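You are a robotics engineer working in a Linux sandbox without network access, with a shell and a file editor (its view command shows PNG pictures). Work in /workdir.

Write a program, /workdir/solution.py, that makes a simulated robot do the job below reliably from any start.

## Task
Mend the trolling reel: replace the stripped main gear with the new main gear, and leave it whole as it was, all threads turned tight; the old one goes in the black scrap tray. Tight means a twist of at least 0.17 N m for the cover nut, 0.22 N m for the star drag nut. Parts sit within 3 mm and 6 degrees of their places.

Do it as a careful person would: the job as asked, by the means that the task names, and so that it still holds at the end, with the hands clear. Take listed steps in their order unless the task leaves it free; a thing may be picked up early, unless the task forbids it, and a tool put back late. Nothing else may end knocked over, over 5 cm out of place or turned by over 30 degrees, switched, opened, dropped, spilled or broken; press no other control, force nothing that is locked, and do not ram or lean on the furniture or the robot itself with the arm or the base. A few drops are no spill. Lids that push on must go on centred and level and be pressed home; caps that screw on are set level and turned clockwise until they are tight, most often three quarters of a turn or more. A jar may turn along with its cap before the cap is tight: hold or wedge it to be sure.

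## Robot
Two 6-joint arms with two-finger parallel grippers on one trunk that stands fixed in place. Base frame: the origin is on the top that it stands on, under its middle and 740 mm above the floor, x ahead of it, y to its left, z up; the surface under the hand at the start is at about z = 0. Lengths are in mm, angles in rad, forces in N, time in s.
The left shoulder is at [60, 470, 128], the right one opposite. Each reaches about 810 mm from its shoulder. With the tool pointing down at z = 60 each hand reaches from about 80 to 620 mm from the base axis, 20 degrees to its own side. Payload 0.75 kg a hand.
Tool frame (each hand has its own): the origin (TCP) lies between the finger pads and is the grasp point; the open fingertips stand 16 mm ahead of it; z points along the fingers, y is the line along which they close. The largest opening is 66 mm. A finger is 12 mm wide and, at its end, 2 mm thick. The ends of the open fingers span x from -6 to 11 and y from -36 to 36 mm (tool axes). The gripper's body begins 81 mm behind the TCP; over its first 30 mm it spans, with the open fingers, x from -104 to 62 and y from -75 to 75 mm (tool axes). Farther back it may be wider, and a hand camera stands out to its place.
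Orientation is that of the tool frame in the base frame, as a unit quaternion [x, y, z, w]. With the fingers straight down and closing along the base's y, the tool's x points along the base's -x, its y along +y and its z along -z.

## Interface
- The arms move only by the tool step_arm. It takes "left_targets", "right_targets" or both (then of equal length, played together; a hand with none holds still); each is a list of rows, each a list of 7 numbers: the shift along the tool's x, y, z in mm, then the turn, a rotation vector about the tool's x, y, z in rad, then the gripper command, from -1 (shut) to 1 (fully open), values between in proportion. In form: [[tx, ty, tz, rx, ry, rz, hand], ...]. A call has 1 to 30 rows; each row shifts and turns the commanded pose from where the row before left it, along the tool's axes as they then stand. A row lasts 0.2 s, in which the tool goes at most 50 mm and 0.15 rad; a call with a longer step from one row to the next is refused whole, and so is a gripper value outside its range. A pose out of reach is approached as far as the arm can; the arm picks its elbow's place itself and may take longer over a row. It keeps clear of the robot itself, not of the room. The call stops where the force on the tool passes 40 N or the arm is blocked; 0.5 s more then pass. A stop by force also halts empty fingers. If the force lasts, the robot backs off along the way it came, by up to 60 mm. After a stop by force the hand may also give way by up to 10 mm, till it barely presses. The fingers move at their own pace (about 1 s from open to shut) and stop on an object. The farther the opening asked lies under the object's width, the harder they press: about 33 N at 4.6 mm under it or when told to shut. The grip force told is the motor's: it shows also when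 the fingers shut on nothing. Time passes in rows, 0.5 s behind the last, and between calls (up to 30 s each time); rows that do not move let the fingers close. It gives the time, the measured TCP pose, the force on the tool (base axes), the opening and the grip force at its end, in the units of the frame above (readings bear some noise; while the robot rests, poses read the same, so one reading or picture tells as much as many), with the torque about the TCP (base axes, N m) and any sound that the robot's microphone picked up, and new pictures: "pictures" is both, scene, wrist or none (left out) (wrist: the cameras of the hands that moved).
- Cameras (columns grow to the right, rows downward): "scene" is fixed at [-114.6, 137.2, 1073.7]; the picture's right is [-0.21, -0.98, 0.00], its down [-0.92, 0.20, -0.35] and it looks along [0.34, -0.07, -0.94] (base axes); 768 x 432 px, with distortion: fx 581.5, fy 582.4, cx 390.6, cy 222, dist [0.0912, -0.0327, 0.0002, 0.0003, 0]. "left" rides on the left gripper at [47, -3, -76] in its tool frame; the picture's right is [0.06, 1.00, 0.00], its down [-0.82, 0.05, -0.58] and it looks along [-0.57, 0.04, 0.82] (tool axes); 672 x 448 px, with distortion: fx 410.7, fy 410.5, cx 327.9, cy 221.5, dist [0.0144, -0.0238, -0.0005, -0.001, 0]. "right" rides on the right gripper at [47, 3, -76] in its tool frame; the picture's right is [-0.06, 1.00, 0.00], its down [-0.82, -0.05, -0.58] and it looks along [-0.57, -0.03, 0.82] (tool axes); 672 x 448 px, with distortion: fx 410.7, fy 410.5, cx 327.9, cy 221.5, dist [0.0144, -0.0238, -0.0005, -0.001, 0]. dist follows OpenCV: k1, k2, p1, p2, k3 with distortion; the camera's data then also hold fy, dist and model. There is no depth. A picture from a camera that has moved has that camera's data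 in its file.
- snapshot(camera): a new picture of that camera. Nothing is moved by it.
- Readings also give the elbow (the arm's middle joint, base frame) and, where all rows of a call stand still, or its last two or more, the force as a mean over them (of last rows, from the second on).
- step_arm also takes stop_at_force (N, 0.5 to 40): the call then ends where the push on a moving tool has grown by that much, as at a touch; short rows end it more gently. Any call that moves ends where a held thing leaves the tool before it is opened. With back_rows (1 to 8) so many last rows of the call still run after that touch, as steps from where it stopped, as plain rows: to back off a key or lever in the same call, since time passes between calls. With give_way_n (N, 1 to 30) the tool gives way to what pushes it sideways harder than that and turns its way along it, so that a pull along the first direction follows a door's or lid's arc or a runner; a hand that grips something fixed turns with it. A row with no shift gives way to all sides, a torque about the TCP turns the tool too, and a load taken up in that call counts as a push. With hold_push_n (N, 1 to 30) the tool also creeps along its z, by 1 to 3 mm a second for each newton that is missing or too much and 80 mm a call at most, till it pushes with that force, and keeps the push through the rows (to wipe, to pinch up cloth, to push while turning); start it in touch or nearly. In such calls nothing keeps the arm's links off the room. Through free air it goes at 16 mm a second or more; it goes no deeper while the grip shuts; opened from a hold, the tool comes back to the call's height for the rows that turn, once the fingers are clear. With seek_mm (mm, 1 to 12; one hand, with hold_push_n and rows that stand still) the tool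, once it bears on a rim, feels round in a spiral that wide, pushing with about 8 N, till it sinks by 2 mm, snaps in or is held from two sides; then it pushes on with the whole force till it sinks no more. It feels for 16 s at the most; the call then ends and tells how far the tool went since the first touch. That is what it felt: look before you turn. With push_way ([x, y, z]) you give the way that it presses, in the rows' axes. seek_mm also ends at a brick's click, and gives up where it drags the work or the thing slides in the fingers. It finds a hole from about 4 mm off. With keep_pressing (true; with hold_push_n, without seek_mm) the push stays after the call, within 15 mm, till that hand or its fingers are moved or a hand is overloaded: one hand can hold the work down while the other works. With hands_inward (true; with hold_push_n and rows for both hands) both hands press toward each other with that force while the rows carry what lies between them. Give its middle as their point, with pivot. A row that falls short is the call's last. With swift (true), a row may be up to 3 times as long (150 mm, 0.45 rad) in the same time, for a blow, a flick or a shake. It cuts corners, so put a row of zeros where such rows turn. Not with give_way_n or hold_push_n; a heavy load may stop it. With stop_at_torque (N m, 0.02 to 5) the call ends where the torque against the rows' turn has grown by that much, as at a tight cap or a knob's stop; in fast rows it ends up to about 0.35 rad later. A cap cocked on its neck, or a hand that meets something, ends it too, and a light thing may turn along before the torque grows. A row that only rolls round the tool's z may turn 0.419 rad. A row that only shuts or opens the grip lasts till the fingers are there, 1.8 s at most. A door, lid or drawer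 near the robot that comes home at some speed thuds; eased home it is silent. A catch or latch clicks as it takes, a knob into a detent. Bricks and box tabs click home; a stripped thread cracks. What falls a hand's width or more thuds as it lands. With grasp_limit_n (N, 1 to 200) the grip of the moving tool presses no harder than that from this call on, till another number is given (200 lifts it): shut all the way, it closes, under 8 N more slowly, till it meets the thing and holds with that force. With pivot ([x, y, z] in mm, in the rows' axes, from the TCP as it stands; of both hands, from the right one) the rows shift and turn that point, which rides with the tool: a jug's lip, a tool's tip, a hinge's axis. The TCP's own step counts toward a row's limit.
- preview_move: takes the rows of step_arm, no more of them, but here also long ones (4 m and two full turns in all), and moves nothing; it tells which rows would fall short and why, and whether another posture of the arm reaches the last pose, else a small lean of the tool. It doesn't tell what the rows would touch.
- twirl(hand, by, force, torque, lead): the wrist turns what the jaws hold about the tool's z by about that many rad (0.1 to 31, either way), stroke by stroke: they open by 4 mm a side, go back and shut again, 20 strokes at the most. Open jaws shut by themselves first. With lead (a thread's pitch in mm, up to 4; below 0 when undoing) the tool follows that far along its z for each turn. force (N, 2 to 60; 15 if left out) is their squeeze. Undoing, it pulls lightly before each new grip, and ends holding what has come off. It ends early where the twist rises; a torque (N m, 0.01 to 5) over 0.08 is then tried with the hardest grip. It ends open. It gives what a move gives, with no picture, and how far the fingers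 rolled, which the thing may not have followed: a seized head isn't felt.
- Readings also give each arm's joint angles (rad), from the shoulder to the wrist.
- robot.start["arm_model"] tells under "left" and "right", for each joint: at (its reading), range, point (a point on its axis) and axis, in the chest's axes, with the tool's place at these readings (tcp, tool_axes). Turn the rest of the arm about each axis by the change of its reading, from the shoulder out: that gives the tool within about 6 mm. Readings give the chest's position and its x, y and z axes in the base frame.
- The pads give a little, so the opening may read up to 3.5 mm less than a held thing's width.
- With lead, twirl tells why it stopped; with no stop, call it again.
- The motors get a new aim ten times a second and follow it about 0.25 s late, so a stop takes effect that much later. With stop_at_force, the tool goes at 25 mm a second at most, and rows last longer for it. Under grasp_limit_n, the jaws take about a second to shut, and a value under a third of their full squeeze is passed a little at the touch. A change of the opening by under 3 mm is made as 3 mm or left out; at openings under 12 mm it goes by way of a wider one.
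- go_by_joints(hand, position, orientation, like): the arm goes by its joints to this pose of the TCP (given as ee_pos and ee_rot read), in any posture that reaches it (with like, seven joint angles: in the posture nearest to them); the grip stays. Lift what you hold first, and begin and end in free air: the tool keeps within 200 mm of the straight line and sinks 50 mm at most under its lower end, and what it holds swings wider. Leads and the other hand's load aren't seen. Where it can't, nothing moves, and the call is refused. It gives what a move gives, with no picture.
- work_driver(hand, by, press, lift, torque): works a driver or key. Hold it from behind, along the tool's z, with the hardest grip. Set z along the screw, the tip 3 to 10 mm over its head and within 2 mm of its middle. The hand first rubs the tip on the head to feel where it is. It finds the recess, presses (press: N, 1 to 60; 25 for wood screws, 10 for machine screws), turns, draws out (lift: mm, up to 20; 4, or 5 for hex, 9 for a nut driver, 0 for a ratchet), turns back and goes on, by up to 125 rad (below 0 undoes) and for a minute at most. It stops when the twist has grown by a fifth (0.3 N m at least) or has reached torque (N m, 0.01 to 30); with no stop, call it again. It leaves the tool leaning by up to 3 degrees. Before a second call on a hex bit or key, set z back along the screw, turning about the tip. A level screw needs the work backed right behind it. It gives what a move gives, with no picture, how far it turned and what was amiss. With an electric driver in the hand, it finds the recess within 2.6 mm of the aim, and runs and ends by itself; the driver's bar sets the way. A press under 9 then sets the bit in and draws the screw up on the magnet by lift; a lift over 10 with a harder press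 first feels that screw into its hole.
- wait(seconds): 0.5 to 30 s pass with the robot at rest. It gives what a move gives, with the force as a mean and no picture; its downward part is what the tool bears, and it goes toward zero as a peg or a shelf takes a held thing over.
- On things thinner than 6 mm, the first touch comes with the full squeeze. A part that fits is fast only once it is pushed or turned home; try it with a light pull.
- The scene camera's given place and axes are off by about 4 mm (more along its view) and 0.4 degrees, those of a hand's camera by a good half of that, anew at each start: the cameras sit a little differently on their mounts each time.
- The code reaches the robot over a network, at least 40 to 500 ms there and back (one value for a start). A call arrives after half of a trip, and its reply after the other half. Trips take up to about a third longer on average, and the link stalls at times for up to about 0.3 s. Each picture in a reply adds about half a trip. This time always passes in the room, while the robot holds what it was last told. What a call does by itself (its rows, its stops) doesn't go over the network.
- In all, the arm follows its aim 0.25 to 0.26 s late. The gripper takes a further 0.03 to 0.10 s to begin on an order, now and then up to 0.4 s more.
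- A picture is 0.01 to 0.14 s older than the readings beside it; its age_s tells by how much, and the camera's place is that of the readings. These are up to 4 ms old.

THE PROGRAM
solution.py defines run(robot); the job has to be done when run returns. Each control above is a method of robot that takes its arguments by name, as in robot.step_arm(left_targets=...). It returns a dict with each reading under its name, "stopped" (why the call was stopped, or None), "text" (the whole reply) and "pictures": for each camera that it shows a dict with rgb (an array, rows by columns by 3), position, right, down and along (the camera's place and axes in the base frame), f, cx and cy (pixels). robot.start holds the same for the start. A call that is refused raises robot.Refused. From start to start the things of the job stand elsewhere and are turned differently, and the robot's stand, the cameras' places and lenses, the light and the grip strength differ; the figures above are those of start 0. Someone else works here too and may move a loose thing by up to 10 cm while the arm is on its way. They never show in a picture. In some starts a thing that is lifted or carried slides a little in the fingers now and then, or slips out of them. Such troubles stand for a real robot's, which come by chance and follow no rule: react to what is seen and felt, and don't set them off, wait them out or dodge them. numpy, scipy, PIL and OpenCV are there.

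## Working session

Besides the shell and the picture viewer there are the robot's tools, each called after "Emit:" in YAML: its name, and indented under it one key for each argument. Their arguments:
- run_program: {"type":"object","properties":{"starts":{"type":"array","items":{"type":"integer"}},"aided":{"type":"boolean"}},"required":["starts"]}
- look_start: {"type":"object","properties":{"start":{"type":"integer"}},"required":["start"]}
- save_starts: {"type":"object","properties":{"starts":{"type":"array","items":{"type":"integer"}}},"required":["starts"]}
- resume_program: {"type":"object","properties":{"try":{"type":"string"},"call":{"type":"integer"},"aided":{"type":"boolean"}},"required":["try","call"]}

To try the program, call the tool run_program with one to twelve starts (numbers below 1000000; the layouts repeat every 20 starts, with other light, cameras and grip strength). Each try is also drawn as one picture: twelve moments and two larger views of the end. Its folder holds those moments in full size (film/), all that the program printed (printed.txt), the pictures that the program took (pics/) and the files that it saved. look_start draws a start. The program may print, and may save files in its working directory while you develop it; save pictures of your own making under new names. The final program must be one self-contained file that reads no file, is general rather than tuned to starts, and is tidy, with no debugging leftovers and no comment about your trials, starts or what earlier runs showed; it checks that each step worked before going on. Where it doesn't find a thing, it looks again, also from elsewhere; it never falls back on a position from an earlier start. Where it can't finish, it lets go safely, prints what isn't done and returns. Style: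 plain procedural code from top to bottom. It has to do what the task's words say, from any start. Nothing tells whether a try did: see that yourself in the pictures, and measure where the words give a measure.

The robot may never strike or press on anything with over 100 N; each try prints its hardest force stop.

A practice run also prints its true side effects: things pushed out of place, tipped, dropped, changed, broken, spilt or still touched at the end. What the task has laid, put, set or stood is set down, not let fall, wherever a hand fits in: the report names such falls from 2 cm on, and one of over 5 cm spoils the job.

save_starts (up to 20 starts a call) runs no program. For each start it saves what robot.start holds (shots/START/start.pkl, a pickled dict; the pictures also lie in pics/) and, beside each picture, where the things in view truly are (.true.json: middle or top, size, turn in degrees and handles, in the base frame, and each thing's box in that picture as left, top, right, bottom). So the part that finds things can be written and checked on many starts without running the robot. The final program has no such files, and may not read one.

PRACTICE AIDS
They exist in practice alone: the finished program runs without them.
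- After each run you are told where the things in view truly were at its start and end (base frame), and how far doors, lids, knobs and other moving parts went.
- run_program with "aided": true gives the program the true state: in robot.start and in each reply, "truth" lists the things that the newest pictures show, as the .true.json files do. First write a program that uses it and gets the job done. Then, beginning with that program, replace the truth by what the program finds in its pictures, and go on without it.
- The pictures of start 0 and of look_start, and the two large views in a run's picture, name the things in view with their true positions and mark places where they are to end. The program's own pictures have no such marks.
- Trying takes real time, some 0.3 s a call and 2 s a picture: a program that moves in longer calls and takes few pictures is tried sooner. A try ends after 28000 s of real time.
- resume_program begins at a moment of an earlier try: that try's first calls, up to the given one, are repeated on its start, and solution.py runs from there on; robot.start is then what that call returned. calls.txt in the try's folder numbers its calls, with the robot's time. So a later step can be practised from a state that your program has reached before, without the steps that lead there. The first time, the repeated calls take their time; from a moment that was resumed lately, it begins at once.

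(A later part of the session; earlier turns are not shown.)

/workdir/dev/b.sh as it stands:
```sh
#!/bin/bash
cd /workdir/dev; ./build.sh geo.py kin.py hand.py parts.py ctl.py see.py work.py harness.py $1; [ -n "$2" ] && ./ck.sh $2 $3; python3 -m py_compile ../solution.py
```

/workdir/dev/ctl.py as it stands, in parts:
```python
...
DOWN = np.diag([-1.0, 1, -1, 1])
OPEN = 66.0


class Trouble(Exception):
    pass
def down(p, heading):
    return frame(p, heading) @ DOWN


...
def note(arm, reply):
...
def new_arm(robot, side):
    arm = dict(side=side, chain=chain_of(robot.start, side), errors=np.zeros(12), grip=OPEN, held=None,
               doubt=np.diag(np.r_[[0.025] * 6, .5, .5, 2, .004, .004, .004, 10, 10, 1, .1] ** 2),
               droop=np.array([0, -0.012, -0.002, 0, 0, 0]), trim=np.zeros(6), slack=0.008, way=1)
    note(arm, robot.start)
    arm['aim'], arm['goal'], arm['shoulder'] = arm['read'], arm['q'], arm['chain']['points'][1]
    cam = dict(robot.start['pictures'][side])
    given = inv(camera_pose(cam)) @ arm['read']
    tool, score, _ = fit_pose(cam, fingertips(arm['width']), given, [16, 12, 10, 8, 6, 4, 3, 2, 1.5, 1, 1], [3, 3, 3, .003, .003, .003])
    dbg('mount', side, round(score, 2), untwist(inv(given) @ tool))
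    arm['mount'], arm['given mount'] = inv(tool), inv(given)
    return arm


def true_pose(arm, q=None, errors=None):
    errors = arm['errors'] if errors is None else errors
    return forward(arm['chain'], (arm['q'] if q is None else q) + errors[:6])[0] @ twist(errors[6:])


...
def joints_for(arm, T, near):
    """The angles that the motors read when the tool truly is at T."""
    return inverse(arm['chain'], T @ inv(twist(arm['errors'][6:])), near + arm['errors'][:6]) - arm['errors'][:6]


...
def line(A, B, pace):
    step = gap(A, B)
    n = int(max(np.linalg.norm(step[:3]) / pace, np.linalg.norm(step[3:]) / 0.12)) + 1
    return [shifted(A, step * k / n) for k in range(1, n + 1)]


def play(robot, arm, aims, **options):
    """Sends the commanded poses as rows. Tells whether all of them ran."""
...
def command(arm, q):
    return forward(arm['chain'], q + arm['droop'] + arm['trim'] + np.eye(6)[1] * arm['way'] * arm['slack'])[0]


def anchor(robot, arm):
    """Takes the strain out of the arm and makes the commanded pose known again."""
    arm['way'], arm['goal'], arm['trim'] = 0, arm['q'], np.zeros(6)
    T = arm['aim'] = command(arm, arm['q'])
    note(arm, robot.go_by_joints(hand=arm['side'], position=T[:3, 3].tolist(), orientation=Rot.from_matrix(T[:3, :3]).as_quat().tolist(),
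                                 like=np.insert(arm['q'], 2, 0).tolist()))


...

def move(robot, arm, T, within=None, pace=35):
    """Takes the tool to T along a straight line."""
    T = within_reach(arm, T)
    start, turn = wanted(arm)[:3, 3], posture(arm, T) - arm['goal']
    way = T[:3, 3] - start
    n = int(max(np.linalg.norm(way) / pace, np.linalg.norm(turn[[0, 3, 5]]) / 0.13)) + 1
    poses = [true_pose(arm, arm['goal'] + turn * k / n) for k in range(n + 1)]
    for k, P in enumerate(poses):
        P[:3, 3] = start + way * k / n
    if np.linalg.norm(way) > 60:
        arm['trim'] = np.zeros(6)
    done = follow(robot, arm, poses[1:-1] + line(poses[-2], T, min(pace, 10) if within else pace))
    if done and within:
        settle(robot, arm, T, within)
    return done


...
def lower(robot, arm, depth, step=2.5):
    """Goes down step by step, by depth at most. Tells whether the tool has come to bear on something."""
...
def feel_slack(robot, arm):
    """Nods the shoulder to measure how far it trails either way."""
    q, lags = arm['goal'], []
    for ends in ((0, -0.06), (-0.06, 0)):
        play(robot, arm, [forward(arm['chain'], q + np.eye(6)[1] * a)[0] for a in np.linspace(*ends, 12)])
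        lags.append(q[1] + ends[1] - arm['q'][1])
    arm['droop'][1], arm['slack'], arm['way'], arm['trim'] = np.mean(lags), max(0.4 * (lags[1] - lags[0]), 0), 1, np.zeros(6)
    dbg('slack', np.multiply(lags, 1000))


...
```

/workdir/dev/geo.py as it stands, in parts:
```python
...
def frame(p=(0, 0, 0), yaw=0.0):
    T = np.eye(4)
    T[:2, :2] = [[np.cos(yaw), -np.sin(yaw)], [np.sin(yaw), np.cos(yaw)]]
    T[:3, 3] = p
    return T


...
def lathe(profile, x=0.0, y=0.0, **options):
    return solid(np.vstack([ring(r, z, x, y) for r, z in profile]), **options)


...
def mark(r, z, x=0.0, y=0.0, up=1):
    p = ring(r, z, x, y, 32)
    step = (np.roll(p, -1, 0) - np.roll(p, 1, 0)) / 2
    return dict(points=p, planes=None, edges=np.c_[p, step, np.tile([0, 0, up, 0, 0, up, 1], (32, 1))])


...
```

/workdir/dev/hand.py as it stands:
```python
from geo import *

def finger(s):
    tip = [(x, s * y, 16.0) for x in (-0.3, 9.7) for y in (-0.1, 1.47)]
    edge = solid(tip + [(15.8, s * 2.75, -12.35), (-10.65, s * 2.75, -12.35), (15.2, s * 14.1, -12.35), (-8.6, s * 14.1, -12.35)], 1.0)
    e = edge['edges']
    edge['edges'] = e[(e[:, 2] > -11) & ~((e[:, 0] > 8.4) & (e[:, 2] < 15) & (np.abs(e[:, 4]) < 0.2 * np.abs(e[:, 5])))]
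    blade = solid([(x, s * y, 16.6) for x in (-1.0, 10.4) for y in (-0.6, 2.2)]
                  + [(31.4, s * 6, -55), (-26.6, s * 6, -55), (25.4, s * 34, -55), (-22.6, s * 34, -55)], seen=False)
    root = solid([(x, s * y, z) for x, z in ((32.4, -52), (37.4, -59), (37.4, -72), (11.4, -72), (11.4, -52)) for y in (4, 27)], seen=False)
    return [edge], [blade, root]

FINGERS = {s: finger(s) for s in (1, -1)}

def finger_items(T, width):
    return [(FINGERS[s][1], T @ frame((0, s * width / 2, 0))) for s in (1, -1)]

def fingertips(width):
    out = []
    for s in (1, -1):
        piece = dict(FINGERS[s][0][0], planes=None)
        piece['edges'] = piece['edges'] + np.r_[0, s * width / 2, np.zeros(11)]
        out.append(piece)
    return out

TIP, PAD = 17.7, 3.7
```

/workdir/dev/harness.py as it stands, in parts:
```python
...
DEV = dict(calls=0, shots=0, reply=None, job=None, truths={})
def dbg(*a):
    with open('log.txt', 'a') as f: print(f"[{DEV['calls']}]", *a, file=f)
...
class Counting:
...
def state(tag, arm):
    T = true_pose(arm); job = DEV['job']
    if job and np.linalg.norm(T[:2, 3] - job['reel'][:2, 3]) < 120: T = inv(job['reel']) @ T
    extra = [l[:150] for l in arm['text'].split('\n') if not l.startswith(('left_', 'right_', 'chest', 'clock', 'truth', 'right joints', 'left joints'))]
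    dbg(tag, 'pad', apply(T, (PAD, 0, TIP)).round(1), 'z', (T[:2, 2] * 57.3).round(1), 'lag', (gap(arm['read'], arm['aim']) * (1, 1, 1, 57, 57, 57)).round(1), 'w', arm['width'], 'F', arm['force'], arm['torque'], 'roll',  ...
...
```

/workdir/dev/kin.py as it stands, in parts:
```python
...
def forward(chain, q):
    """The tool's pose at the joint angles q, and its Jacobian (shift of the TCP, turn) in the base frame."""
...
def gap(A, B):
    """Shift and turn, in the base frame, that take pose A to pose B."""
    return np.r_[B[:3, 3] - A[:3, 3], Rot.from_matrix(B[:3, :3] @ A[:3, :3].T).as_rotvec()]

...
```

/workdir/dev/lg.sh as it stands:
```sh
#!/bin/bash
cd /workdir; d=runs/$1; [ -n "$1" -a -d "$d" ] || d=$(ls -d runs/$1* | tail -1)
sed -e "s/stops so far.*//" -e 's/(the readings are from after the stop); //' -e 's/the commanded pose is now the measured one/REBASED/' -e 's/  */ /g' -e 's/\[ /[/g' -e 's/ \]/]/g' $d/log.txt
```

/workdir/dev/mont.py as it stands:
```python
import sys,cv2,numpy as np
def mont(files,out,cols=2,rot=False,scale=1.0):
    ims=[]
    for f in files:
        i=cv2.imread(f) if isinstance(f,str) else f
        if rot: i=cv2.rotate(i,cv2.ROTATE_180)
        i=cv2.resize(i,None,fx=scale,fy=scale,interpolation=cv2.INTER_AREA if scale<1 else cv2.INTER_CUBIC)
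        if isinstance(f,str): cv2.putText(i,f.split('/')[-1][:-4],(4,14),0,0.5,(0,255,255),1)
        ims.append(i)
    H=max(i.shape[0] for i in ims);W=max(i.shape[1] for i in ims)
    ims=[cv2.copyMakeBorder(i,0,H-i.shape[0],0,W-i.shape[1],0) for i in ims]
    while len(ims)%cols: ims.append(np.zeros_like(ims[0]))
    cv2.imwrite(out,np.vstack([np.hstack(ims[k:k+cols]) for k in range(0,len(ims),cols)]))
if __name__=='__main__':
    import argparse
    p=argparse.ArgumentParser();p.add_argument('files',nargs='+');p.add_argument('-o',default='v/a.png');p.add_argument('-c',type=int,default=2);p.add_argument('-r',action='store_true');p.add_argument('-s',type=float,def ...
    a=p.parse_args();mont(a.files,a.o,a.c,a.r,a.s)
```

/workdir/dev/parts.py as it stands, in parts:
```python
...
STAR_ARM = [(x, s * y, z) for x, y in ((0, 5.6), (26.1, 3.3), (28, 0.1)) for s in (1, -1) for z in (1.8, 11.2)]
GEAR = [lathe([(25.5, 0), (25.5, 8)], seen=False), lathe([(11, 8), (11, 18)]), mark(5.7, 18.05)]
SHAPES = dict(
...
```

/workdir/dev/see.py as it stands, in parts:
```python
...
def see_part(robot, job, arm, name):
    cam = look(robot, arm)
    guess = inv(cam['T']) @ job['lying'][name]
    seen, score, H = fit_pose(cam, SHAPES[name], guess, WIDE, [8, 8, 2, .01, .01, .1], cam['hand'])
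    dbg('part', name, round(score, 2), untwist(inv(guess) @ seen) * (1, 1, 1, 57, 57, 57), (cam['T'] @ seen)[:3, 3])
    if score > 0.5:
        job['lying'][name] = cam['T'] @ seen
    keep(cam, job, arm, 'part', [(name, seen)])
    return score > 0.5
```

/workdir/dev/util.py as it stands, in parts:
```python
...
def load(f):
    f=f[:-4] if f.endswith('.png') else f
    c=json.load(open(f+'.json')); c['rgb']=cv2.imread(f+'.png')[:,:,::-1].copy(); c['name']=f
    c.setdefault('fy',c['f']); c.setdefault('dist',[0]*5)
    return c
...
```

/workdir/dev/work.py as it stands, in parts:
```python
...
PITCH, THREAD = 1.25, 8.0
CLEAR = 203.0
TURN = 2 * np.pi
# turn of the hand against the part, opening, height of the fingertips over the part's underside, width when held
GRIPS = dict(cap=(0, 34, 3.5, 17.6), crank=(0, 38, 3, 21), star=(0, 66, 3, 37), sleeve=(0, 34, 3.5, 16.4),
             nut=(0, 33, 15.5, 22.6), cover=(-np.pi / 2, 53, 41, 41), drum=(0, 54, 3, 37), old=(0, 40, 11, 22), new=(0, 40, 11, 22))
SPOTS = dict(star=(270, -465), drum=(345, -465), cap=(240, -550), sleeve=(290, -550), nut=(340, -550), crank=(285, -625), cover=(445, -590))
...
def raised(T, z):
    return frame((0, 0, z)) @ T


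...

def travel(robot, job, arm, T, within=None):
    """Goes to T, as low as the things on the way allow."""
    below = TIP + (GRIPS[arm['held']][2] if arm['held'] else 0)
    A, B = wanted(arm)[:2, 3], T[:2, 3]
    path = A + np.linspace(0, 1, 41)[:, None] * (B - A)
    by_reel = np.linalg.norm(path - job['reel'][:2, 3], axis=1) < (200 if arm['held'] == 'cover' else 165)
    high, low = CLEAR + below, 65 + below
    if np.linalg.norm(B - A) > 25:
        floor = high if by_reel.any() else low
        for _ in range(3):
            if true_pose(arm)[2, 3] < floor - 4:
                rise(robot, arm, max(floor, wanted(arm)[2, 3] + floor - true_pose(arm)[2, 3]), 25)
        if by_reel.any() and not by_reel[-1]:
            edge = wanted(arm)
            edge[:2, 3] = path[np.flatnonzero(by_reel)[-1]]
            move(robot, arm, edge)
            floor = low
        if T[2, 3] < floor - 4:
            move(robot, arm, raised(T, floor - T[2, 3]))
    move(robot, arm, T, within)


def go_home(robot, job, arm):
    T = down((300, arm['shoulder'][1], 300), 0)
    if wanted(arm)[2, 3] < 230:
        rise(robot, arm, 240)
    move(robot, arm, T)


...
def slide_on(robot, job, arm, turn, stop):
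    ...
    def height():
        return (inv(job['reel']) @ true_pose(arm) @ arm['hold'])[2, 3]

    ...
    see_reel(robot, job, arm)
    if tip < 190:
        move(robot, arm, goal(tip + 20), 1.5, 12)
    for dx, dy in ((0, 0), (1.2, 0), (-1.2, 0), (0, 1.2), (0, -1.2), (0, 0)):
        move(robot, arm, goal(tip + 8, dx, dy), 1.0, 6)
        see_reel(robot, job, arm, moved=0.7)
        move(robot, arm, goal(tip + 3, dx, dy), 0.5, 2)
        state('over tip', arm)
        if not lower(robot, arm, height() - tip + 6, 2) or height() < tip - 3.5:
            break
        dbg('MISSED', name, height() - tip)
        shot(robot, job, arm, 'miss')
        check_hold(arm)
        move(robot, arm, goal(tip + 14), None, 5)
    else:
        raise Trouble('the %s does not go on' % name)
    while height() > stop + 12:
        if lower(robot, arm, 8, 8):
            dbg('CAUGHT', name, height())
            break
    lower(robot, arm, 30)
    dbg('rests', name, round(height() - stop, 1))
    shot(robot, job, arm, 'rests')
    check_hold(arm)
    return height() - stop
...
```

```bash
cd /workdir/dev && python3 - <<'E'
import re
s=open('ctl.py').read()
s=s.replace("""OPEN = 66.0
""","""OPEN = 66.0
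WEIGHTS = np.array([2, 2, 1, 80, 80, 80])
EFFORT = np.array([60, 200, 40, 60, 60, 30])
""")
s=s.replace("""droop=np.array([0, -0.012, -0.002, 0, 0, 0]), trim=np.zeros(6), slack=0.008, way=1)""",
"""droop=np.array([0, -0.012, -0.002, 0, 0, 0]), trim=np.zeros(6), way=np.zeros(6),
               slack=np.array([0.0025, 0.01, 0.0045, 0.002, 0.002, 0.002]))""")
s=s.replace("""np.eye(6)[1] * arm['way'] * arm['slack'])[0]""","""arm['way'] * arm['slack'])[0]""")
a=s.index('def anchor'); b=s.index('def move(')
s=s[:a]+'''def jump(robot, arm, T):
    """Commands the pose T outright."""
    arm['aim'] = T
    note(arm, robot.go_by_joints(hand=arm['side'], position=T[:3, 3].tolist(), orientation=Rot.from_matrix(T[:3, :3]).as_quat().tolist(),
                                 like=np.insert(arm['q'], 2, 0).tolist()))


def anchor(robot, arm):
    """Takes the strain out of the arm and makes the commanded pose known again."""
    arm['way'], arm['goal'] = np.zeros(6), arm['q']
    jump(robot, arm, command(arm, arm['q']))


def follow(robot, arm, poses, **options):
    """Leads the tool through true poses, allowing for the joints' droop and slack."""
    aims, turning = [arm['aim']], arm['q']
    for T in poses:
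        q = arm['goal'] = joints_for(arm, T, arm['goal'])
        arm['way'] = np.where(np.abs(q - turning) > 0.002, np.sign(q - turning), arm['way'])
        turning = turning + arm['way'] * np.maximum((q - turning) * arm['way'], 0)
        aim = command(arm, q)
        step = gap(aims[-1], aim)
        aims += [aim] if max(np.linalg.norm(step[:3]) / 49, np.linalg.norm(step[3:]) / 0.149) < 1 else line(aims[-1], aim, 40)
    return play(robot, arm, aims[1:], **options)


def settle(robot, arm, T, within):
    """Trims the command until the tool is at T. Tells how far off it stays."""
    for n in range(15):
        arm['trim'] = np.clip(arm['trim'] + 0.7 * (arm['goal'] - arm['q']) * np.abs(arm['way']), -0.045, 0.045)
        error = gap(true_pose(arm), T)
        miss = np.linalg.norm(error * (1, 1, 0.5, 15, 15, 15))
        if miss < within * (1 + 0.05 * n) or n == 14:
            break
        J = forward(arm['chain'], arm['q'])[1] * WEIGHTS[:, None]
        step = np.linalg.solve(J.T @ J + np.diag(EFFORT ** 2), J.T @ (error * WEIGHTS))
        arm['goal'], arm['way'] = arm['q'] + step, np.sign(step) * (np.abs(step) > 0.0008)
        if DEV.get('gbj'): jump(robot, arm, command(arm, arm['goal']))
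        else: play(robot, arm, line(arm['aim'], command(arm, arm['goal']), 40))
    arm['goal'], arm['way'] = arm['q'], np.zeros(6)
    dbg('settle', n, error * (1, 1, 1, 57, 57, 57))
    DEV['n'] = n
    return miss


'''+s[b:]
s=s.replace("""    if np.linalg.norm(way) > 60:
        arm['trim'] = np.zeros(6)
""","""    if np.linalg.norm(way) > 60:
        arm['trim'] = arm['trim'] * (1, 0, 0, 1, 0, 1)
""")
s=s.replace("""arm['droop'][1], arm['slack'], arm['way'], arm['trim'] = np.mean(lags), max(0.4 * (lags[1] - lags[0]), 0), 1, np.zeros(6)""",
"""arm['droop'][1], arm['slack'][1], arm['trim'][1] = np.mean(lags), max(0.45 * (lags[1] - lags[0]), 0), 0""")
open('ctl.py','w').write(s)
E
cat > y4.py <<'E'
def run(robot):
    robot = Counting(robot); arm = new_arm(robot, 'right'); left = new_arm(robot, 'left'); go_home(robot, None, left); go_home(robot, None, arm)
    rng = np.random.default_rng(1)
    move(robot, arm, down((300, -150, 260), 0)); feel_slack(robot, arm)
    for R, z in ((533, 175), (440, 215)):
        for gbj in (0, 1):
            DEV['gbj'] = gbj; out = []
            for k in range(10):
                T = down((60 + R * np.cos(-.2) + rng.normal(0, 2), -470 + R * np.sin(-.2) + rng.normal(0, 2), z), 0.3)
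                move(robot, arm, raised(T, 20) @ frame((*rng.normal(0, 3, 2), 0)))
                move(robot, arm, T, 0.5, 6); e = gap(true_pose(arm), T); n = DEV['n']; es = []
                for _ in range(3):
                    lower(robot, arm, 2, 2); es.append(gap(true_pose(arm), T))
                out.append([n, np.hypot(*e[:2]), e[2], np.hypot(*e[3:5]) * 57] + [np.hypot(*x[:2]) for x in es] + [es[-1][2]])
            out = np.array(out); print(R, gbj, 'n', out[:, 0].astype(int), 'rms', np.sqrt((out[:, 1:] ** 2).mean(0)), 'max', out[:, 1:].max(0))
E
./b.sh y4.py
```

```text
(no output)
```

Emit:
run_program:
  starts: [1,17]
  aided: true

```text
start 1: the program ran to its end; ended at 421 s after 433 calls; force stops 0; side effects: none; picture: runs/025_start1/film.png
truly, at the start (base frame, mm): trolling reel middle [209.0, -94.0, 96.0], turned -120.0 degrees; new main gear middle [248.0, 166.0, 13.0], turned -109.0 degrees; side cover middle [208.0, -96.0, 117.0], turned -120.0 degrees; reel crank middle [194.0, -120.0, 187.0], turned -120.0 degrees; cover nut middle [214.0, -85.0, 142.0], turned -120.0 degrees; star drag nut middle [194.0, -120.0, 164.0], turned -120.0 degrees; crank cap middle [194.0, -120.0, 189.0], turned -120.0 degrees; black scrap tray top [221.0, -331.0, 4.0], turned -94.0 degrees; black scrap tray middle [221.0, -331.0, 15.0], turned -94.0 degrees; gear change leaflet middle [556.0, -193.0, 133.0], turned -90.0 degrees; white spares tray middle [248.0, 166.0, 8.0], turned -109.0 degrees
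truly, at the end (base frame, mm): trolling reel middle [209.0, -94.0, 96.0], turned -120.0 degrees; new main gear middle [248.0, 166.0, 13.0], turned -109.0 degrees; side cover middle [208.0, -96.0, 117.0], turned -120.0 degrees; reel crank middle [194.0, -120.0, 187.0], turned -120.0 degrees; cover nut middle [214.0, -85.0, 142.0], turned -120.0 degrees; star drag nut middle [194.0, -120.0, 164.0], turned -120.0 degrees; crank cap middle [194.0, -120.0, 189.0], turned -120.0 degrees; black scrap tray top [221.0, -331.0, 4.0], turned -94.0 degrees; gear change leaflet middle [556.0, -193.0, 133.0], turned -90.0 degrees; black scrap tray middle [221.0, -331.0, 15.0], turned -94.0 degrees; white spares tray middle [248.0, 166.0, 8.0], turned -109.0 degrees; decoy motor middle [580.0, 290.0, 27.0], turned 102.0 degrees
533 0 n [ 8 10  4 14 12 14  2 12  3 14] rms [0.55 0.76 0.34 0.83 0.8  0.8  5.99] max [ 1.06  1.2   0.69  1.28  1.67  1.29 11.6 ]
533 1 n [ 7  5  2  7 12 10 12  3  8  8] rms [0.45 0.61 0.3  0.86 1.18 0.92 6.5 ] max [0.7  0.9  0.61 1.48 2.6  1.99 9.7 ]
440 0 n [3 6 4 1 2 4 4 4 1 4] rms [0.37 0.39 0.21 0.9  0.81 0.66 6.21] max [0.54 0.9  0.47 1.26 1.29 0.96 7.3 ]
440 1 n [1 2 4 6 5 2 1 2 4 1] rms [0.44 0.52 0.21 0.87 0.96 1.02 5.58] max [0.63 0.7  0.36 1.5  1.61 2.03 8.4 ]

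start 17: the program ran to its end; ended at 319 s after 356 calls; force stops 0; side effects: none; picture: runs/025_start17/film.png
truly, at the start (base frame, mm): trolling reel middle [233.0, 27.0, 96.0], turned -91.0 degrees; new main gear middle [257.0, 236.0, 13.0], turned -74.0 degrees; side cover middle [233.0, 25.0, 117.0], turned -91.0 degrees; spacer sleeve middle [232.0, -3.0, 150.0], turned -91.0 degrees; reel crank middle [232.0, -3.0, 187.0], turned -91.0 degrees; cover nut middle [233.0, 37.0, 142.0], turned -91.0 degrees; star drag nut middle [232.0, -3.0, 164.0], turned -91.0 degrees; crank cap middle [232.0, -3.0, 189.0], turned -91.0 degrees; black scrap tray top [260.0, -224.0, 4.0], turned -89.0 degrees; black scrap tray middle [260.0, -224.0, 15.0], turned -89.0 degrees; white spares tray middle [257.0, 236.0, 8.0], turned -74.0 degrees; gear change leaflet middle [550.0, -71.0, 133.0], turned -88.0 degrees
truly, at the end (base frame, mm): trolling reel middle [233.0, 27.0, 96.0], turned -91.0 degrees; new main gear middle [257.0, 236.0, 13.0], turned -74.0 degrees; side cover middle [233.0, 25.0, 117.0], turned -91.0 degrees; spacer sleeve middle [232.0, -3.0, 150.0], turned -91.0 degrees; reel crank middle [232.0, -3.0, 187.0], turned -91.0 degrees; cover nut middle [233.0, 37.0, 142.0], turned -91.0 degrees; star drag nut middle [232.0, -3.0, 164.0], turned -91.0 degrees; crank cap middle [232.0, -3.0, 189.0], turned -91.0 degrees; black scrap tray top [260.0, -224.0, 4.0], turned -89.0 degrees; white spares tray middle [257.0, 236.0, 8.0], turned -74.0 degrees; decoy motor middle [580.0, 390.0, 27.0], turned 102.0 degrees
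533 0 n [12  2  4 14  5  1  9  1  7  4] rms [0.36 0.65 0.18 0.56 0.67 0.75 6.69] max [ 0.63  1.2   0.34  1.07  0.93  1.45 10.4 ]
533 1 n [ 3  1 11  5 10  1  6  8  3  2] rms [0.32 0.51 0.29 0.53 0.59 0.65 6.57] max [0.49 0.3  0.57 0.78 0.9  0.99 9.8 ]
440 0 n [4 2 1 1 4 5 5 3 1 4] rms [0.31 0.63 0.21 0.63 0.79 0.81 6.01] max [ 0.44  0.6   0.36  1.15  1.55  1.55 10.2 ]
440 1 n [1 0 2 1 1 1 3 0 1 2] rms [0.28 0.44 0.2  0.64 0.53 0.5  5.75] max [0.48 0.8  0.32 0.92 0.83 0.96 7.  ]
```

```bash
cd /workdir/dev && grep -l seek old/* ; grep -n seek old/*.py | cut -c1-260; grep -h -i "seek\|felt" /workdir/runs/*/log.txt /workdir/runs/*/printed.txt 2>/dev/null | cut -c1-400 | head; grep -l seek /workdir/runs/*/calls.txt
```

```text
(no output)
```

```bash
cd /workdir/dev && python3 - <<'E'
s=open('parts.py').read()
s=s.replace("GEAR = [lathe([(25.5, 0), (25.5, 8)], seen=False), lathe([(11, 8), (11, 18)]), mark(5.7, 18.05)]","GEAR = [lathe([(26.8, 0), (26.8, 8)], seen=False), lathe([(13, 8), (13, 18)]), mark(5.65, 18.05)]")
open('parts.py','w').write(s)
s=open('work.py').read()
s=s.replace("old=(0, 40, 11, 22), new=(0, 40, 11, 22)","old=(0, 42, 11, 25.2), new=(0, 42, 11, 25.2)")
s=s.replace("CLEAR = 203.0\n","")
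s=s.replace('''def travel(''','''def clear(job):
    """The height at which things pass over the reel."""
    return 217.0 if 'crank' in job['on reel'] else 203.0


def travel(''')
s=s.replace("CLEAR","clear(job)")
s=s.replace('''        if not lower(robot, arm, height() - tip + 6, 2) or height() < tip - 3.5:
            break
''','''        if not lower(robot, arm, height() - tip + 6, 2) or height() < tip - 3.5:
            break
        state('before seek', arm)
        play(robot, arm, [arm['aim']] * 3, hold_push_n=4, seek_mm=3)
        state('SEEK', arm)
        anchor(robot, arm)
        if height() < tip - 2.5:
            break
''')
open('work.py','w').write(s)
s=open('see.py').read()
s=s.replace("WIDE, [8, 8, 2, .01, .01, .1]","WIDE, [8, 8, 1, .01, .01, .1]")
open('see.py','w').write(s)
s=open('ctl.py').read()
s=s.replace("""        if DEV.get('gbj'): jump(robot, arm, command(arm, arm['goal']))
        else: play(robot, arm, line(arm['aim'], command(arm, arm['goal']), 40))
""","""        play(robot, arm, line(arm['aim'], command(arm, arm['goal']), 40))
""").replace("    DEV['n'] = n\n","")
open('ctl.py','w').write(s)
E
./b.sh y2.py
```

```text
(no output)
```

Emit:
run_program:
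  starts: [0,17]
  aided: true

```text
start 0: the program ran to its end; ended at 96 s after 64 calls; force stops 0; side effects: none; picture: runs/026_start0/film.png
truly, at the start (base frame, mm): trolling reel middle [218.0, -14.0, 96.0], turned -55.0 degrees; new main gear middle [213.0, 205.0, 13.0], turned -97.0 degrees; side cover middle [219.0, -16.0, 117.0], turned -55.0 degrees; reel crank middle [236.0, -38.0, 187.0], turned -55.0 degrees; cover nut middle [213.0, -6.0, 142.0], turned -55.0 degrees; star drag nut middle [236.0, -38.0, 164.0], turned -55.0 degrees; crank cap middle [236.0, -38.0, 189.0], turned -55.0 degrees; black scrap tray top [200.0, -279.0, 4.0], turned -89.0 degrees; gear change leaflet middle [523.0, -143.0, 133.0], turned -87.0 degrees; black scrap tray middle [200.0, -279.0, 15.0], turned -89.0 degrees; decoy motor middle [530.0, 340.0, 27.0], turned 102.0 degrees; white spares tray middle [213.0, 205.0, 8.0], turned -97.0 degrees
truly, at the end (base frame, mm): trolling reel middle [218.0, -14.0, 96.0], turned -55.0 degrees; new main gear middle [213.0, 205.0, 13.0], turned -97.0 degrees; side cover middle [219.0, -16.0, 117.0], turned -55.0 degrees; reel crank middle [236.0, -38.0, 187.0], turned -60.0 degrees; cover nut middle [213.0, -6.0, 142.0], turned -55.0 degrees; star drag nut middle [236.0, -38.0, 164.0], turned -55.0 degrees; crank cap middle [241.0, -546.0, 9.0], turned -180.0 degrees; black scrap tray top [200.0, -279.0, 4.0], turned -89.0 degrees; black scrap tray middle [200.0, -279.0, 15.0], turned -89.0 degrees; decoy motor middle [530.0, 340.0, 27.0], turned 102.0 degrees; white spares tray middle [213.0, 205.0, 8.0], turned -97.0 degrees; gear change leaflet middle [523.0, -143.0, 133.0], turned -87.0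 degrees
TROUBLE lost the crank 60 step 2

start 17: the program ran to its end; ended at 1241 s after 983 calls; force stops 0; side effects: none; picture: runs/026_start17/film.png
truly, at the start (base frame, mm): trolling reel middle [233.0, 27.0, 96.0], turned -91.0 degrees; new main gear middle [257.0, 236.0, 13.0], turned -74.0 degrees; side cover middle [233.0, 25.0, 117.0], turned -91.0 degrees; spacer sleeve middle [232.0, -3.0, 150.0], turned -91.0 degrees; reel crank middle [232.0, -3.0, 187.0], turned -91.0 degrees; cover nut middle [233.0, 37.0, 142.0], turned -91.0 degrees; star drag nut middle [232.0, -3.0, 164.0], turned -91.0 degrees; crank cap middle [232.0, -3.0, 189.0], turned -91.0 degrees; black scrap tray top [260.0, -224.0, 4.0], turned -89.0 degrees; black scrap tray middle [260.0, -224.0, 15.0], turned -89.0 degrees; white spares tray middle [257.0, 236.0, 8.0], turned -74.0 degrees; gear change leaflet middle [550.0, -71.0, 133.0], turned -88.0 degrees
truly, at the end (base frame, mm): trolling reel middle [221.0, -25.0, 96.0], turned -96.0 degrees; new main gear middle [218.0, -54.0, 105.0], turned -126.0 degrees; side cover middle [221.0, -27.0, 117.0], turned -96.0 degrees; spacer sleeve middle [218.0, -54.0, 150.0], turned -95.0 degrees; reel crank middle [218.0, -54.0, 187.0], turned -84.0 degrees; cover nut middle [222.0, -15.0, 143.0], turned -16.0 degrees; star drag nut middle [218.0, -54.0, 164.0], turned 126.0 degrees; crank cap middle [218.0, -54.0, 189.0], turned -83.0 degrees; stripped main gear middle [264.0, -224.0, 13.0], turned -94.0 degrees; black scrap tray top [260.0, -224.0, 4.0], turned -89.0 degrees; white spares tray middle [257.0, 236.0, 8.0], turned -74.0 degrees; black scrap tray middle [260.0, -224.0, 15.0],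 turned -89.0 degrees; decoy motor middle [580.0, 390.0, 27.0], turned 102.0 degrees
done 981
```

```bash
cd /workdir/dev && ./lg.sh 026_start0 | cut -c1-210 | sed -n '/off cap/,$p' | head -20; echo; ./lg.sh 026_start17 | cut -c1-210 | grep -E "checkpoint|HEARD|MISSED|SEEK|STOP|CAUGHT|rests|errors"
```

```text
[39] == checkpoint off cap call 39 cpu 3
[43] see 0.8 [-0.14 -0.1 -0.31 0.04 0.25 -0.01] [-0.02 -0. -0.06 0.03 0.21 0.]
[46] settle 2 [0.06 -0.54 0.91 0.94 -0.36 0.16]
[47] see 0.8 [0.25 0.07 0.21 0.01 0.15 0.02] [0. 0. 0.03 0.01 0.13 0.]
[52] settle 4 [0.49 0.33 -0.01 -0.1 0.07 0.05]
[52] at crank pad [-0. -0.6 173.] z [-0. 0.1] lag [-2.2 2.8 14.3 1.9 -0.7 0.3] w 37.4 F [-1.8 -2.9 -2.9] [0.15 -0.13 -0.02] roll -0.98
[53] grip crank pad [-0.4 0.3 173.5] z [0. 0.4] lag [-2.6 2.1 13.8 1.8 -0.4 0.2] w 21.1 F [0.5 0.5 0.6] [0.07 0. 0.] roll -0.98
[53] hold [0.37 -0.16 0.54 -0.43 -0.05 0.]
[55] drawn pad [-0.7 1. 186.4] z [0.1 0.3] lag [-1.4 2.2 9. 1.2 -0.5 0.3] w 21.1 F [-4.8 -11. -5.7] [0.16 -0.09 0.02] roll -0.98
[56] up pad [-0.8 0.9 211.4] z [-0.2 0.7] lag [-1.4 1.8 7.1 0.8 -0.4 0.2] w 21.4 F [-4.1 -9.1 -4.9] [0.15 -0.15 -0.03] roll -0.99
[57] held crank 0.16 [-2.2 -1.35 -0.35 0.51 -2.08 2.05]
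[58] STOP pad [2.1 -2.2 205.4] z [0.2 -0.1] lag [-0.5 5.7 13.1 1.6 -0.8 -0.] w 0.0 F [-1.8 -7.1 -3.4] [0.02 -0.06 -0.01] roll -0.99 stopped in row 1 (right hand): the held thing left the tool; REBASED
[60] TROUBLE lost the crank
[64] [('trolling reel', [218.0, -14.0, 96.0], -55.0, 0), ('new main gear', [213.0, 205.0, 13.0], -97.0, 0), ('side cover', [219.0, -16.0, 117.0], -55.0, 0), ('reel crank', [236.0, -38.0, 187.0], -60.0, 0), ('co

[12] errors [-0.78 -0.47 0.13 1.82 2.01 0.03] [0.24 -0.05 -0.86] [226.3 -4.19 -0.12]
[12] == checkpoint start call 12 cpu 2
[27] HEARD heard: pop
[43] == checkpoint off cap call 43 cpu 3
[69] == checkpoint off crank call 69 cpu 3
[140] == checkpoint off star call 140 cpu 5
[168] == checkpoint off sleeve call 168 cpu 6
[309] == checkpoint off nut call 309 cpu 7
[336] == checkpoint off cover call 336 cpu 8
[363] == checkpoint off drum call 363 cpu 8
[387] == checkpoint off old call 387 cpu 9
[399] errors [1.65 0.18 -1.01 -3.28 -1.29 -0.05] [-0.28 0.06 0.26] [230.01 -24.43 1.93]
[429] == checkpoint hand_over call 429 cpu 10
[473] rests new 4.1
[480] == checkpoint on new call 480 cpu 11
[529] rests drum -8.3
[536] == checkpoint on drum call 536 cpu 11
[582] rests cover -0.2
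[589] == checkpoint on cover call 589 cpu 12
[618] rests nut -3.0
[736] STOP pad [-39.2 -1.3 148.] z [1.9 -0.4] lag [2.3 -5.3 19.8 1.9 -0.4 4.2] w 22.6 F [-2.2 -6.1 -0.1] [0.35 -0.19 -0.19] roll -1.09 stopped in row 3 (right hand): the torque grew by the amount asked; REBASED
[755] == checkpoint on nut call 755 cpu 14
[792] rests sleeve -1.0
[799] == checkpoint on sleeve call 799 cpu 14
[835] rests star -0.5
[883] STOP pad [5.1 1. 162.4] z [1.6 -0.6] lag [-1.1 -1.3 15.8 -2.2 -0.8 95.8] w 38.1 F [-1.6 -2.7 3.3] [0.7 -0.48 -0.3] roll -1.07 stopped in row 16 (right hand): the torque grew by the amount asked; REBASED
[895] == checkpoint on star call 895 cpu 16
[929] rests crank 0.4
[936] == checkpoint on crank call 936 cpu 17
[964] rests cap -3.8
[967] HEARD heard: snap
[980] == checkpoint on cap call 980 cpu 18
```

```bash
cd /workdir/dev && python3 - <<'E'
import pickle,glob,numpy as np
last=None
for f in sorted(glob.glob('/workdir/runs/026_start17/cam_*.pkl')):
    d=pickle.load(open(f,'rb'))
    for t in d['truth'] or ():
        if t['name']=='trolling reel' and 'centre' in t:
            c=np.array(t['centre'])
            if last is None or np.linalg.norm(c-last)>2.5: print(f[-7:-4],c,t['yaw']); last=c
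E
```

```text
006 [233.  27.  96.] -91.0
081 [235.  25.  96.] -93.0
087 [234.  22.  96.] -93.0
093 [233.  19.  96.] -93.0
105 [231.  15.  96.] -93.0
111 [229.  12.  96.] -92.0
118 [228.   9.  96.] -93.0
126 [226.   6.  96.] -92.0
643 [225.   3.  96.] -92.0
692 [223.   0.  96.] -92.0
709 [222.  -3.  96.] -92.0
724 [220.  -6.  96.] -92.0
749 [219.  -9.  96.] -92.0
855 [219. -13.  96.] -93.0
873 [220. -19.  96.] -94.0
880 [221. -25.  96.] -96.0
```

```bash
cd /workdir/dev && ./lg.sh 026_start17 | cut -c1-200 | sed -n '/off crank/,/off star/p' | grep -v "see\b" | head -44; ./lg.sh 026_start17 | cut -c1-200 | sed -n '/on sleeve/,/on star/p' | grep -v "see\b" | tail -42
```

```text
[69] == checkpoint off crank call 69 cpu 3
[74] settle 1 [0.54 0.4 1.47 0.51 -0.34 -0.]
[76] settle 0 [0.12 -0.55 -0.79 0.05 -0.22 -0.2]
[76] at star pad [-0.5 -0.2 161.8] z [0.1 -0.2] lag [0. -1.4 15.8 2. -0.9 -0.2] w 65.9 F [4.3 12. 2.8] [-0.13 0.12 0.] roll 2.82
[77] grip pad [-0.9 0.8 160.2] z [-0.1 0.1] lag [-0.9 -1.7 17.3 1.8 -0.6 0.1] w 38.5 F [3.7 7.1 -4.] [-0.24 0.29 -0.01] roll 2.83
[78] roll 0.83 pad [2.2 3. 161.5] z [0.2 0.1] lag [-2.8 1.2 17.1 2.1 -0.8 0.9] w 38.1 F [4. 8.5 2.8] [0.12 0.22 -0.05] roll -2.39
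[82] settle 1 [0.14 -0.69 1.24 0.17 0.02 0.]
[83] grip pad [-0.7 0.3 162.] z [-0.2 0.] lag [0.4 -3. 15.9 1.3 -0.5 -0.1] w 37.0 F [3.6 8.9 -2.9] [-0.21 0.08 -0.04] roll 2.84
[84] roll 1.67 pad [1.8 0.9 164.1] z [0.7 0.1] lag [0.2 -0.9 14.7 2.1 -0.6 0.7] w 36.3 F [2.3 6.7 1.7] [0.07 -0.07 -0.06] roll -2.38
[88] settle 1 [-0.7 0.95 0.02 0.97 -0.32 0.15]
[89] grip pad [-0.5 0.5 164.3] z [0.3 -0.1] lag [-2.2 -2.4 15.4 1.2 -0.3 0.4] w 36.3 F [5.7 16.1 0.2] [-0.23 0.2 -0.03] roll 2.85
[90] roll 2.50 pad [2.3 0.5 166.3] z [1.2 -0.1] lag [-1.8 -0.1 14.3 2. -0.4 1.] w 35.9 F [4. 9.7 1.8] [-0.38 -0.18 -0.03] roll -2.37
[94] settle 1 [-0.78 -0.99 -0.83 1.21 -0.42 -0.32]
[95] grip pad [-0.4 0.1 165.3] z [1.2 -0.4] lag [-1.9 -1.6 15.5 1.6 -0.6 0.1] w 36.3 F [3.4 9.9 -4.3] [-0.22 0.01 0.01] roll 2.85
[96] roll 3.33 pad [1.9 0.2 167.9] z [1.5 -0.3] lag [-1.5 0.4 13.8 1.9 -0.5 1.] w 35.5 F [4.6 9.8 4.7] [-0.44 -0.09 -0.06] roll -2.36
[100] settle 1 [-0.49 -0.37 -1.08 1.78 -0.68 0.29]
[101] grip pad [-0.6 0.3 166.6] z [1.5 -0.4] lag [-2.4 -2.3 14.5 1.2 -0.4 0.3] w 36.3 F [4.2 12.4 -2.4] [-0.14 -0.03 -0.04] roll 2.86
[102] roll 4.17 pad [2.4 0.1 169.5] z [2.2 -0.3] lag [-1.7 0.3 12.7 2. -0.4 1.] w 35.5 F [2.5 7.5 2.3] [-0.09 -0.27 -0.07] roll -2.36
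[106] settle 1 [-0.11 -0.1 -0.47 2.33 -0.95 0.03]
[107] grip pad [-0.5 0.5 166.9] z [1.8 -0.6] lag [-1.1 -2.3 14.6 1.3 -0.6 0.] w 37.0 F [4.4 13.2 -2.] [-0.17 0.19 -0.01] roll 2.86
[108] roll 5.00 pad [2.6 -0.3 170.1] z [2.5 -0.3] lag [0.1 0.3 12.3 1.9 -0.4 0.7] w 35.5 F [2.5 7.4 1.2] [-0.14 -0.26 -0.05] roll -2.36
[112] settle 1 [-0.02 0.17 -0.15 2.51 -0.79 -0.01]
[113] grip pad [-0. 0.3 168.1] z [2.2 -0.5] lag [-2.3 -1.4 14.1 1.6 -0.4 0.2] w 36.3 F [4.8 9.8 -3.5] [-0.1 -0.02 0.01] roll 2.86
[114] roll 5.83 pad [3. -0.2 171.2] z [2.7 -0.4] lag [-1.3 1.2 12. 2.1 -0.4 0.6] w 35.5 F [-0.4 -2.4 -13.] [0.22 -0.21 -0.05] roll -2.36
[120] settle 2 [-0.23 -0.33 0.69 3.32 -0.99 0.07]
[121] grip pad [-0. 1.2 168.9] z [2.6 -0.8] lag [-1.1 -2.5 15.3 1.4 -0.5 -0.2] w 37.0 F [4.1 10. -2.5] [-0.16 0.29 0.] roll 2.86
[122] roll 6.67 pad [2.7 0.3 180.7] z [3.4 -1.] lag [0.2 -0.2 4.5 2.3 -0.8 0.2] w 36.6 F [-0.8 0.3 -4.6] [0.13 -0.11 0.01] roll -2.36
[124] drawn pad [3.6 -0.1 193.5] z [3.2 -1.1] lag [0.5 1. 8.4 0.8 -0.2 0.1] w 36.6 F [-3. -10.9 -4.7] [0.1 -0.12 -0.02] roll -2.36
[125] up pad [3.5 0. 209.1] z [3.2 -1.2] lag [0.3 0.6 8. 0.8 -0.3 0.1] w 36.6 F [-4.1 -10.2 -5.] [0.12 -0.1 -0.07] roll -2.36
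[126] held star 0.79 [0.69 -0.52 0.75 -1.03 -1.27 0.14]
[131] held star 0.79 [0.52 -0.52 0.92 -0.85 -0.51 0.3]
[132] settle 0 [1.56 -0.92 0.06 -0.09 -0.12 -0.37]
[133] lower pad [268.2 -464.1 8.4] z [-0.1 0.2] lag [0.8 -0.5 0.2 -0.1 -0.1 -0.3] w 36.6 F [0.8 0.5 3.3] [-0.08 0.15 0.04] roll 0.01
[134] lower pad [268.1 -463.8 6.5] z [-0.1 0.2] lag [0.9 -1. -0.4 -0.1 -0.1 -0.3] w 36.6 F [1.5 -0.3 4.2] [-0.05 0.17 0.05] roll 0.02
[135] lower pad [268.8 -464.1 5.9] z [0.1 0.2] lag [0.3 -0.8 -2.4 -0.1 0.2 -0.2] w 36.6 F [-3.6 1.1 18.9] [-0.22 0.26 -0.04] roll 0.02
[135] set star [268.63 -464.06 2.32]
[137] open pad [269.4 -464.8 6.3] z [0.3 0.] lag [2.6 0.2 2.9 0.2 -0.7 -0.2] w 65.5 F [0.9 0.2 -1.1] [0.04 -0.16 -0.04] roll 0.02
[140] part star 0.83 [-0.67 -0.49 -2.1 0.32 0.22 -0.17] [269.2 -463.53 0.2]
[140] == checkpoint off star call 140 cpu 5
[825] lower pad [-0.9 0.9 196.3] z [-0.4 0.5] lag [-0.1 -0.5 6.7 1.2 -0.4 -0.2] w 38.1 F [0.9 5.9 3.5] [-0.17 0.08 0.01] roll -2.61
[826] lower pad [-0.8 0.8 192.9] z [-0.3 0.6] lag [-0.4 -1.4 13.9 1.9 -0.5 -0.2] w 38.1 F [2.3 8.8 2.3] [-0.04 0.07 -0.01] roll -2.61
[827] lower pad [-0.8 0.9 191.3] z [-0.3 0.6] lag [-0.8 -1.3 13.5 1.9 -0.4 -0.2] w 38.1 F [3.3 10.4 2.7] [-0.17 0.08 0.] roll -2.61
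[828] lower pad [-1. 0.8 190.3] z [-0.3 0.6] lag [-0.7 -1.4 12.5 1.9 -0.4 -0.1] w 38.1 F [3.2 8.7 2.7] [-0.18 0.09 -0.01] roll -2.61
[829] lower pad [-0.8 0.8 181.1] z [-0.3 0.5] lag [-0.6 -1. 13.7 2. -0.5 -0.2] w 38.1 F [4.6 10.2 3.2] [-0.17 0.04 -0.02] roll -2.61
[830] lower pad [-1.3 0.9 174.2] z [-0.4 0.6] lag [-0.6 -1.1 12.6 1.8 -0.4 -0.1] w 38.1 F [4.3 8.3 2.6] [-0.17 0.09 -0.01] roll -2.61
[831] lower pad [-0.8 0.9 171.5] z [-0.3 0.6] lag [-0.6 -0.6 12.8 1.9 -0.4 -0.] w 38.1 F [4. 8.9 1.5] [-0.14 0.11 -0.02] roll -2.61
[832] lower pad [-1.2 1.2 169.8] z [-0.4 0.6] lag [-0.9 -0.8 12. 1.8 -0.4 0.1] w 38.1 F [2.6 8.3 2.9] [-0.1 0.11 0.] roll -2.61
[833] lower pad [-0.8 1.5 167.7] z [-0.4 0.6] lag [-1. -0.3 11.6 1.8 -0.4 0.2] w 37.4 F [3.7 10.5 4.2] [-0.37 0.13 0.02] roll -2.61
[834] lower pad [-0.9 1.5 167.7] z [-0.9 0.8] lag [-1. -0.3 9.1 1.4 -0.2 0.1] w 37.4 F [3.6 9.8 6.9] [-0.53 0.08 -0.03] roll -2.61
[835] lower pad [-0.9 1.6 167.7] z [-1.3 0.8] lag [-0.7 1.2 -5. -0.4 0.3 0.1] w 37.4 F [-0.2 0.4 15.2] [-0.44 -0.14 -0.01] roll -2.61
[835] rests star -0.5
[838] roll 0.83 pad [-1.1 0.3 169.2] z [-1.1 1.] lag [2.1 0.4 8.6 1.6 -0.1 -1.1] w 36.3 F [-0.5 1.3 4.] [-0.09 -0.5 0.04] roll 2.61
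[843] settle 1 [0.21 -0.01 0.86 0.01 0.36 0.42]
[844] grip pad [-0.6 0.9 168.7] z [-0.1 0.3] lag [0.4 -0.2 17.2 2.1 -0.7 0.1] w 36.6 F [-1.1 -0.8 -10.7] [0.15 0.02 -0.02] roll -2.62
[845] roll 1.66 pad [-0.6 0.5 168.9] z [-0.7 0.5] lag [1. -0.1 16.1 1.5 -0.3 -1.1] w 35.9 F [-1.6 0.2 5.] [0.04 -0.56 0.04] roll 2.59
[850] settle 1 [0.02 0.3 1.21 0.5 0.18 0.23]
[851] grip pad [1.2 -1. 165.8] z [0.8 -0.2] lag [1.8 -0.1 16.9 2.2 -0.8 0.] w 46.6 F [1.2 6.9 0.3] [-0.17 -0.03 -0.06] roll -2.65
[852] roll 2.49 pad [4.9 2.1 165.6] z [1.1 -0.7] lag [-1.3 3.4 16.2 2.5 -1.1 -0.3] w 42.5 F [2.3 3.1 3.1] [-0.15 0.65 0.07] roll 2.57
[855] settle 0 [-0.69 -0.11 -0.44 0.33 -0.01 0.48]
[856] grip pad [0.2 -0.6 166.8] z [0.4 -0.1] lag [1.5 -1. 14.8 1.8 -0.7 0.1] w 42.9 F [1.5 5.2 -1.3] [-0.21 -0.01 -0.01] roll -2.64
[857] roll 3.32 pad [3.5 2.1 166.7] z [0.6 -0.4] lag [-1.2 2.2 14. 2.1 -0.8 -0.3] w 36.3 F [1.1 2.2 0.6] [-0.09 0.12 0.08] roll 2.57
[862] settle 2 [0.2 -0.26 -0.2 0.71 -0.24 -0.19]
[863] grip pad [-0.8 0.9 166.3] z [0.3 -0.2] lag [-1.6 -1.7 14.5 1.2 -0.3 -0.1] w 36.6 F [4.3 10.8 -1.8] [-0.2 -0.02 0.02] roll -2.67
[864] roll 4.15 pad [1.3 -0.3 166.] z [0.8 -0.9] lag [-0.4 0.3 14. 1.7 -0.8 -0.6] w 36.3 F [2.4 9.7 3.6] [-0.1 0.03 0.06] roll 2.54
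[868] settle 1 [-0.03 0.15 0.75 1.37 -0.48 0.45]
[869] grip pad [1.5 1.8 163.] z [1.3 -0.5] lag [-0.8 -0.9 16.5 1.5 -0.6 0.4] w 42.9 F [4. 11.2 1.2] [-0.05 0.15 -0.01] roll -2.68
[870] roll 4.98 pad [3.9 2.5 163.5] z [1.6 -0.8] lag [-1.6 1.4 15.1 1.9 -0.7 -0.2] w 42.2 F [3.4 6. 4.8] [-0.34 0.41 0.08] roll 2.53
[874] settle 1 [-0.39 -0.48 0.14 1.88 -0.49 0.65]
[875] grip pad [1.3 0.5 162.3] z [1.7 -0.8] lag [-1.7 -0. 16.5 1.5 -0.7 0.5] w 45.9 F [5. 9.1 0.] [0.08 0.31 0.] roll -2.74
[877] roll 5.81 pad [5.1 2. 163.2] z [2.4 -1.5] lag [-3.5 3.4 14.8 2.2 -1.1 0.] w 42.5 F [4.2 2.8 0.6] [-0.08 0.85 0.09] roll 2.47
[881] settle 1 [1.1 0.67 0.13 1.52 -0.27 0.06]
[882] grip pad [4.1 1.5 162.6] z [1.5 -0.7] lag [-1.6 2.8 15.5 1.9 -0.7 0.5] w 38.1 F [1.4 2.1 -1.9] [-0.13 0.06 0.05] roll -2.75
[883] STOP pad [5.1 1. 162.4] z [1.6 -0.6] lag [-1.1 -1.3 15.8 -2.2 -0.8 95.8] w 38.1 F [-1.6 -2.7 3.3] [0.7 -0.48 -0.3] roll -1.07 stopped in row 16 (right hand): the torque grew by the amount asked;
[883] roll 6.08 pad [5.1 1. 162.4] z [1.6 -0.6] lag [0. 0. 0. 0. 0. 0.] w 38.1 F [-1.6 -2.7 3.3] [0.7 -0.48 -0.3] roll -1.07 stopped in row 16 (right hand): the torque grew by the amount asked; REBASE
[884] tight pad [5.1 1. 162.4] z [1.6 -0.6] lag [0.1 0.1 0. 0.1 -0. -2.4] w 38.1 F [1.9 1.6 3.4] [0.03 -0.12 0.04] roll -1.08
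[885] tight pad [5.1 1. 162.4] z [1.6 -0.6] lag [0.2 0.2 0. 0.1 -0.1 -4.5] w 38.1 F [1.2 1.5 3.3] [0. 0.01 0.36] roll -1.07
[886] tight pad [5.1 1. 162.4] z [1.6 -0.5] lag [0.2 0.2 0. 0.1 -0. -4.7] w 38.1 F [0.6 0.9 1.1] [-0.11 0.2 0.37] roll -1.04
[887] tight pad [5.2 1. 162.4] z [1.6 -0.7] lag [0.3 0.3 0. 0.1 -0.1 -5.] w 38.1 F [1.9 1.1 1.] [-0.13 0.18 0.44] roll -1.0
[888] tight pad [5.1 1. 162.4] z [1.6 -0.5] lag [0.4 0.2 0. 0. -0. -5.6] w 38.1 F [1.7 0.9 1.] [-0.07 0.16 0.52] roll -0.97
[891] open pad [5.5 0. 162.5] z [1.5 -0.8] lag [0.7 0.3 6.2 0.8 -0.5 0.2] w 65.9 F [-0.3 0.5 1.4] [0.03 0.01 -0.02] roll -0.97
[895] == checkpoint on star call 895 cpu 16
```

```bash
cd /workdir/dev && python3 vw.py -r 026_start0 47 57 -c 2 -s 0.9
```

```text
(no output)
```

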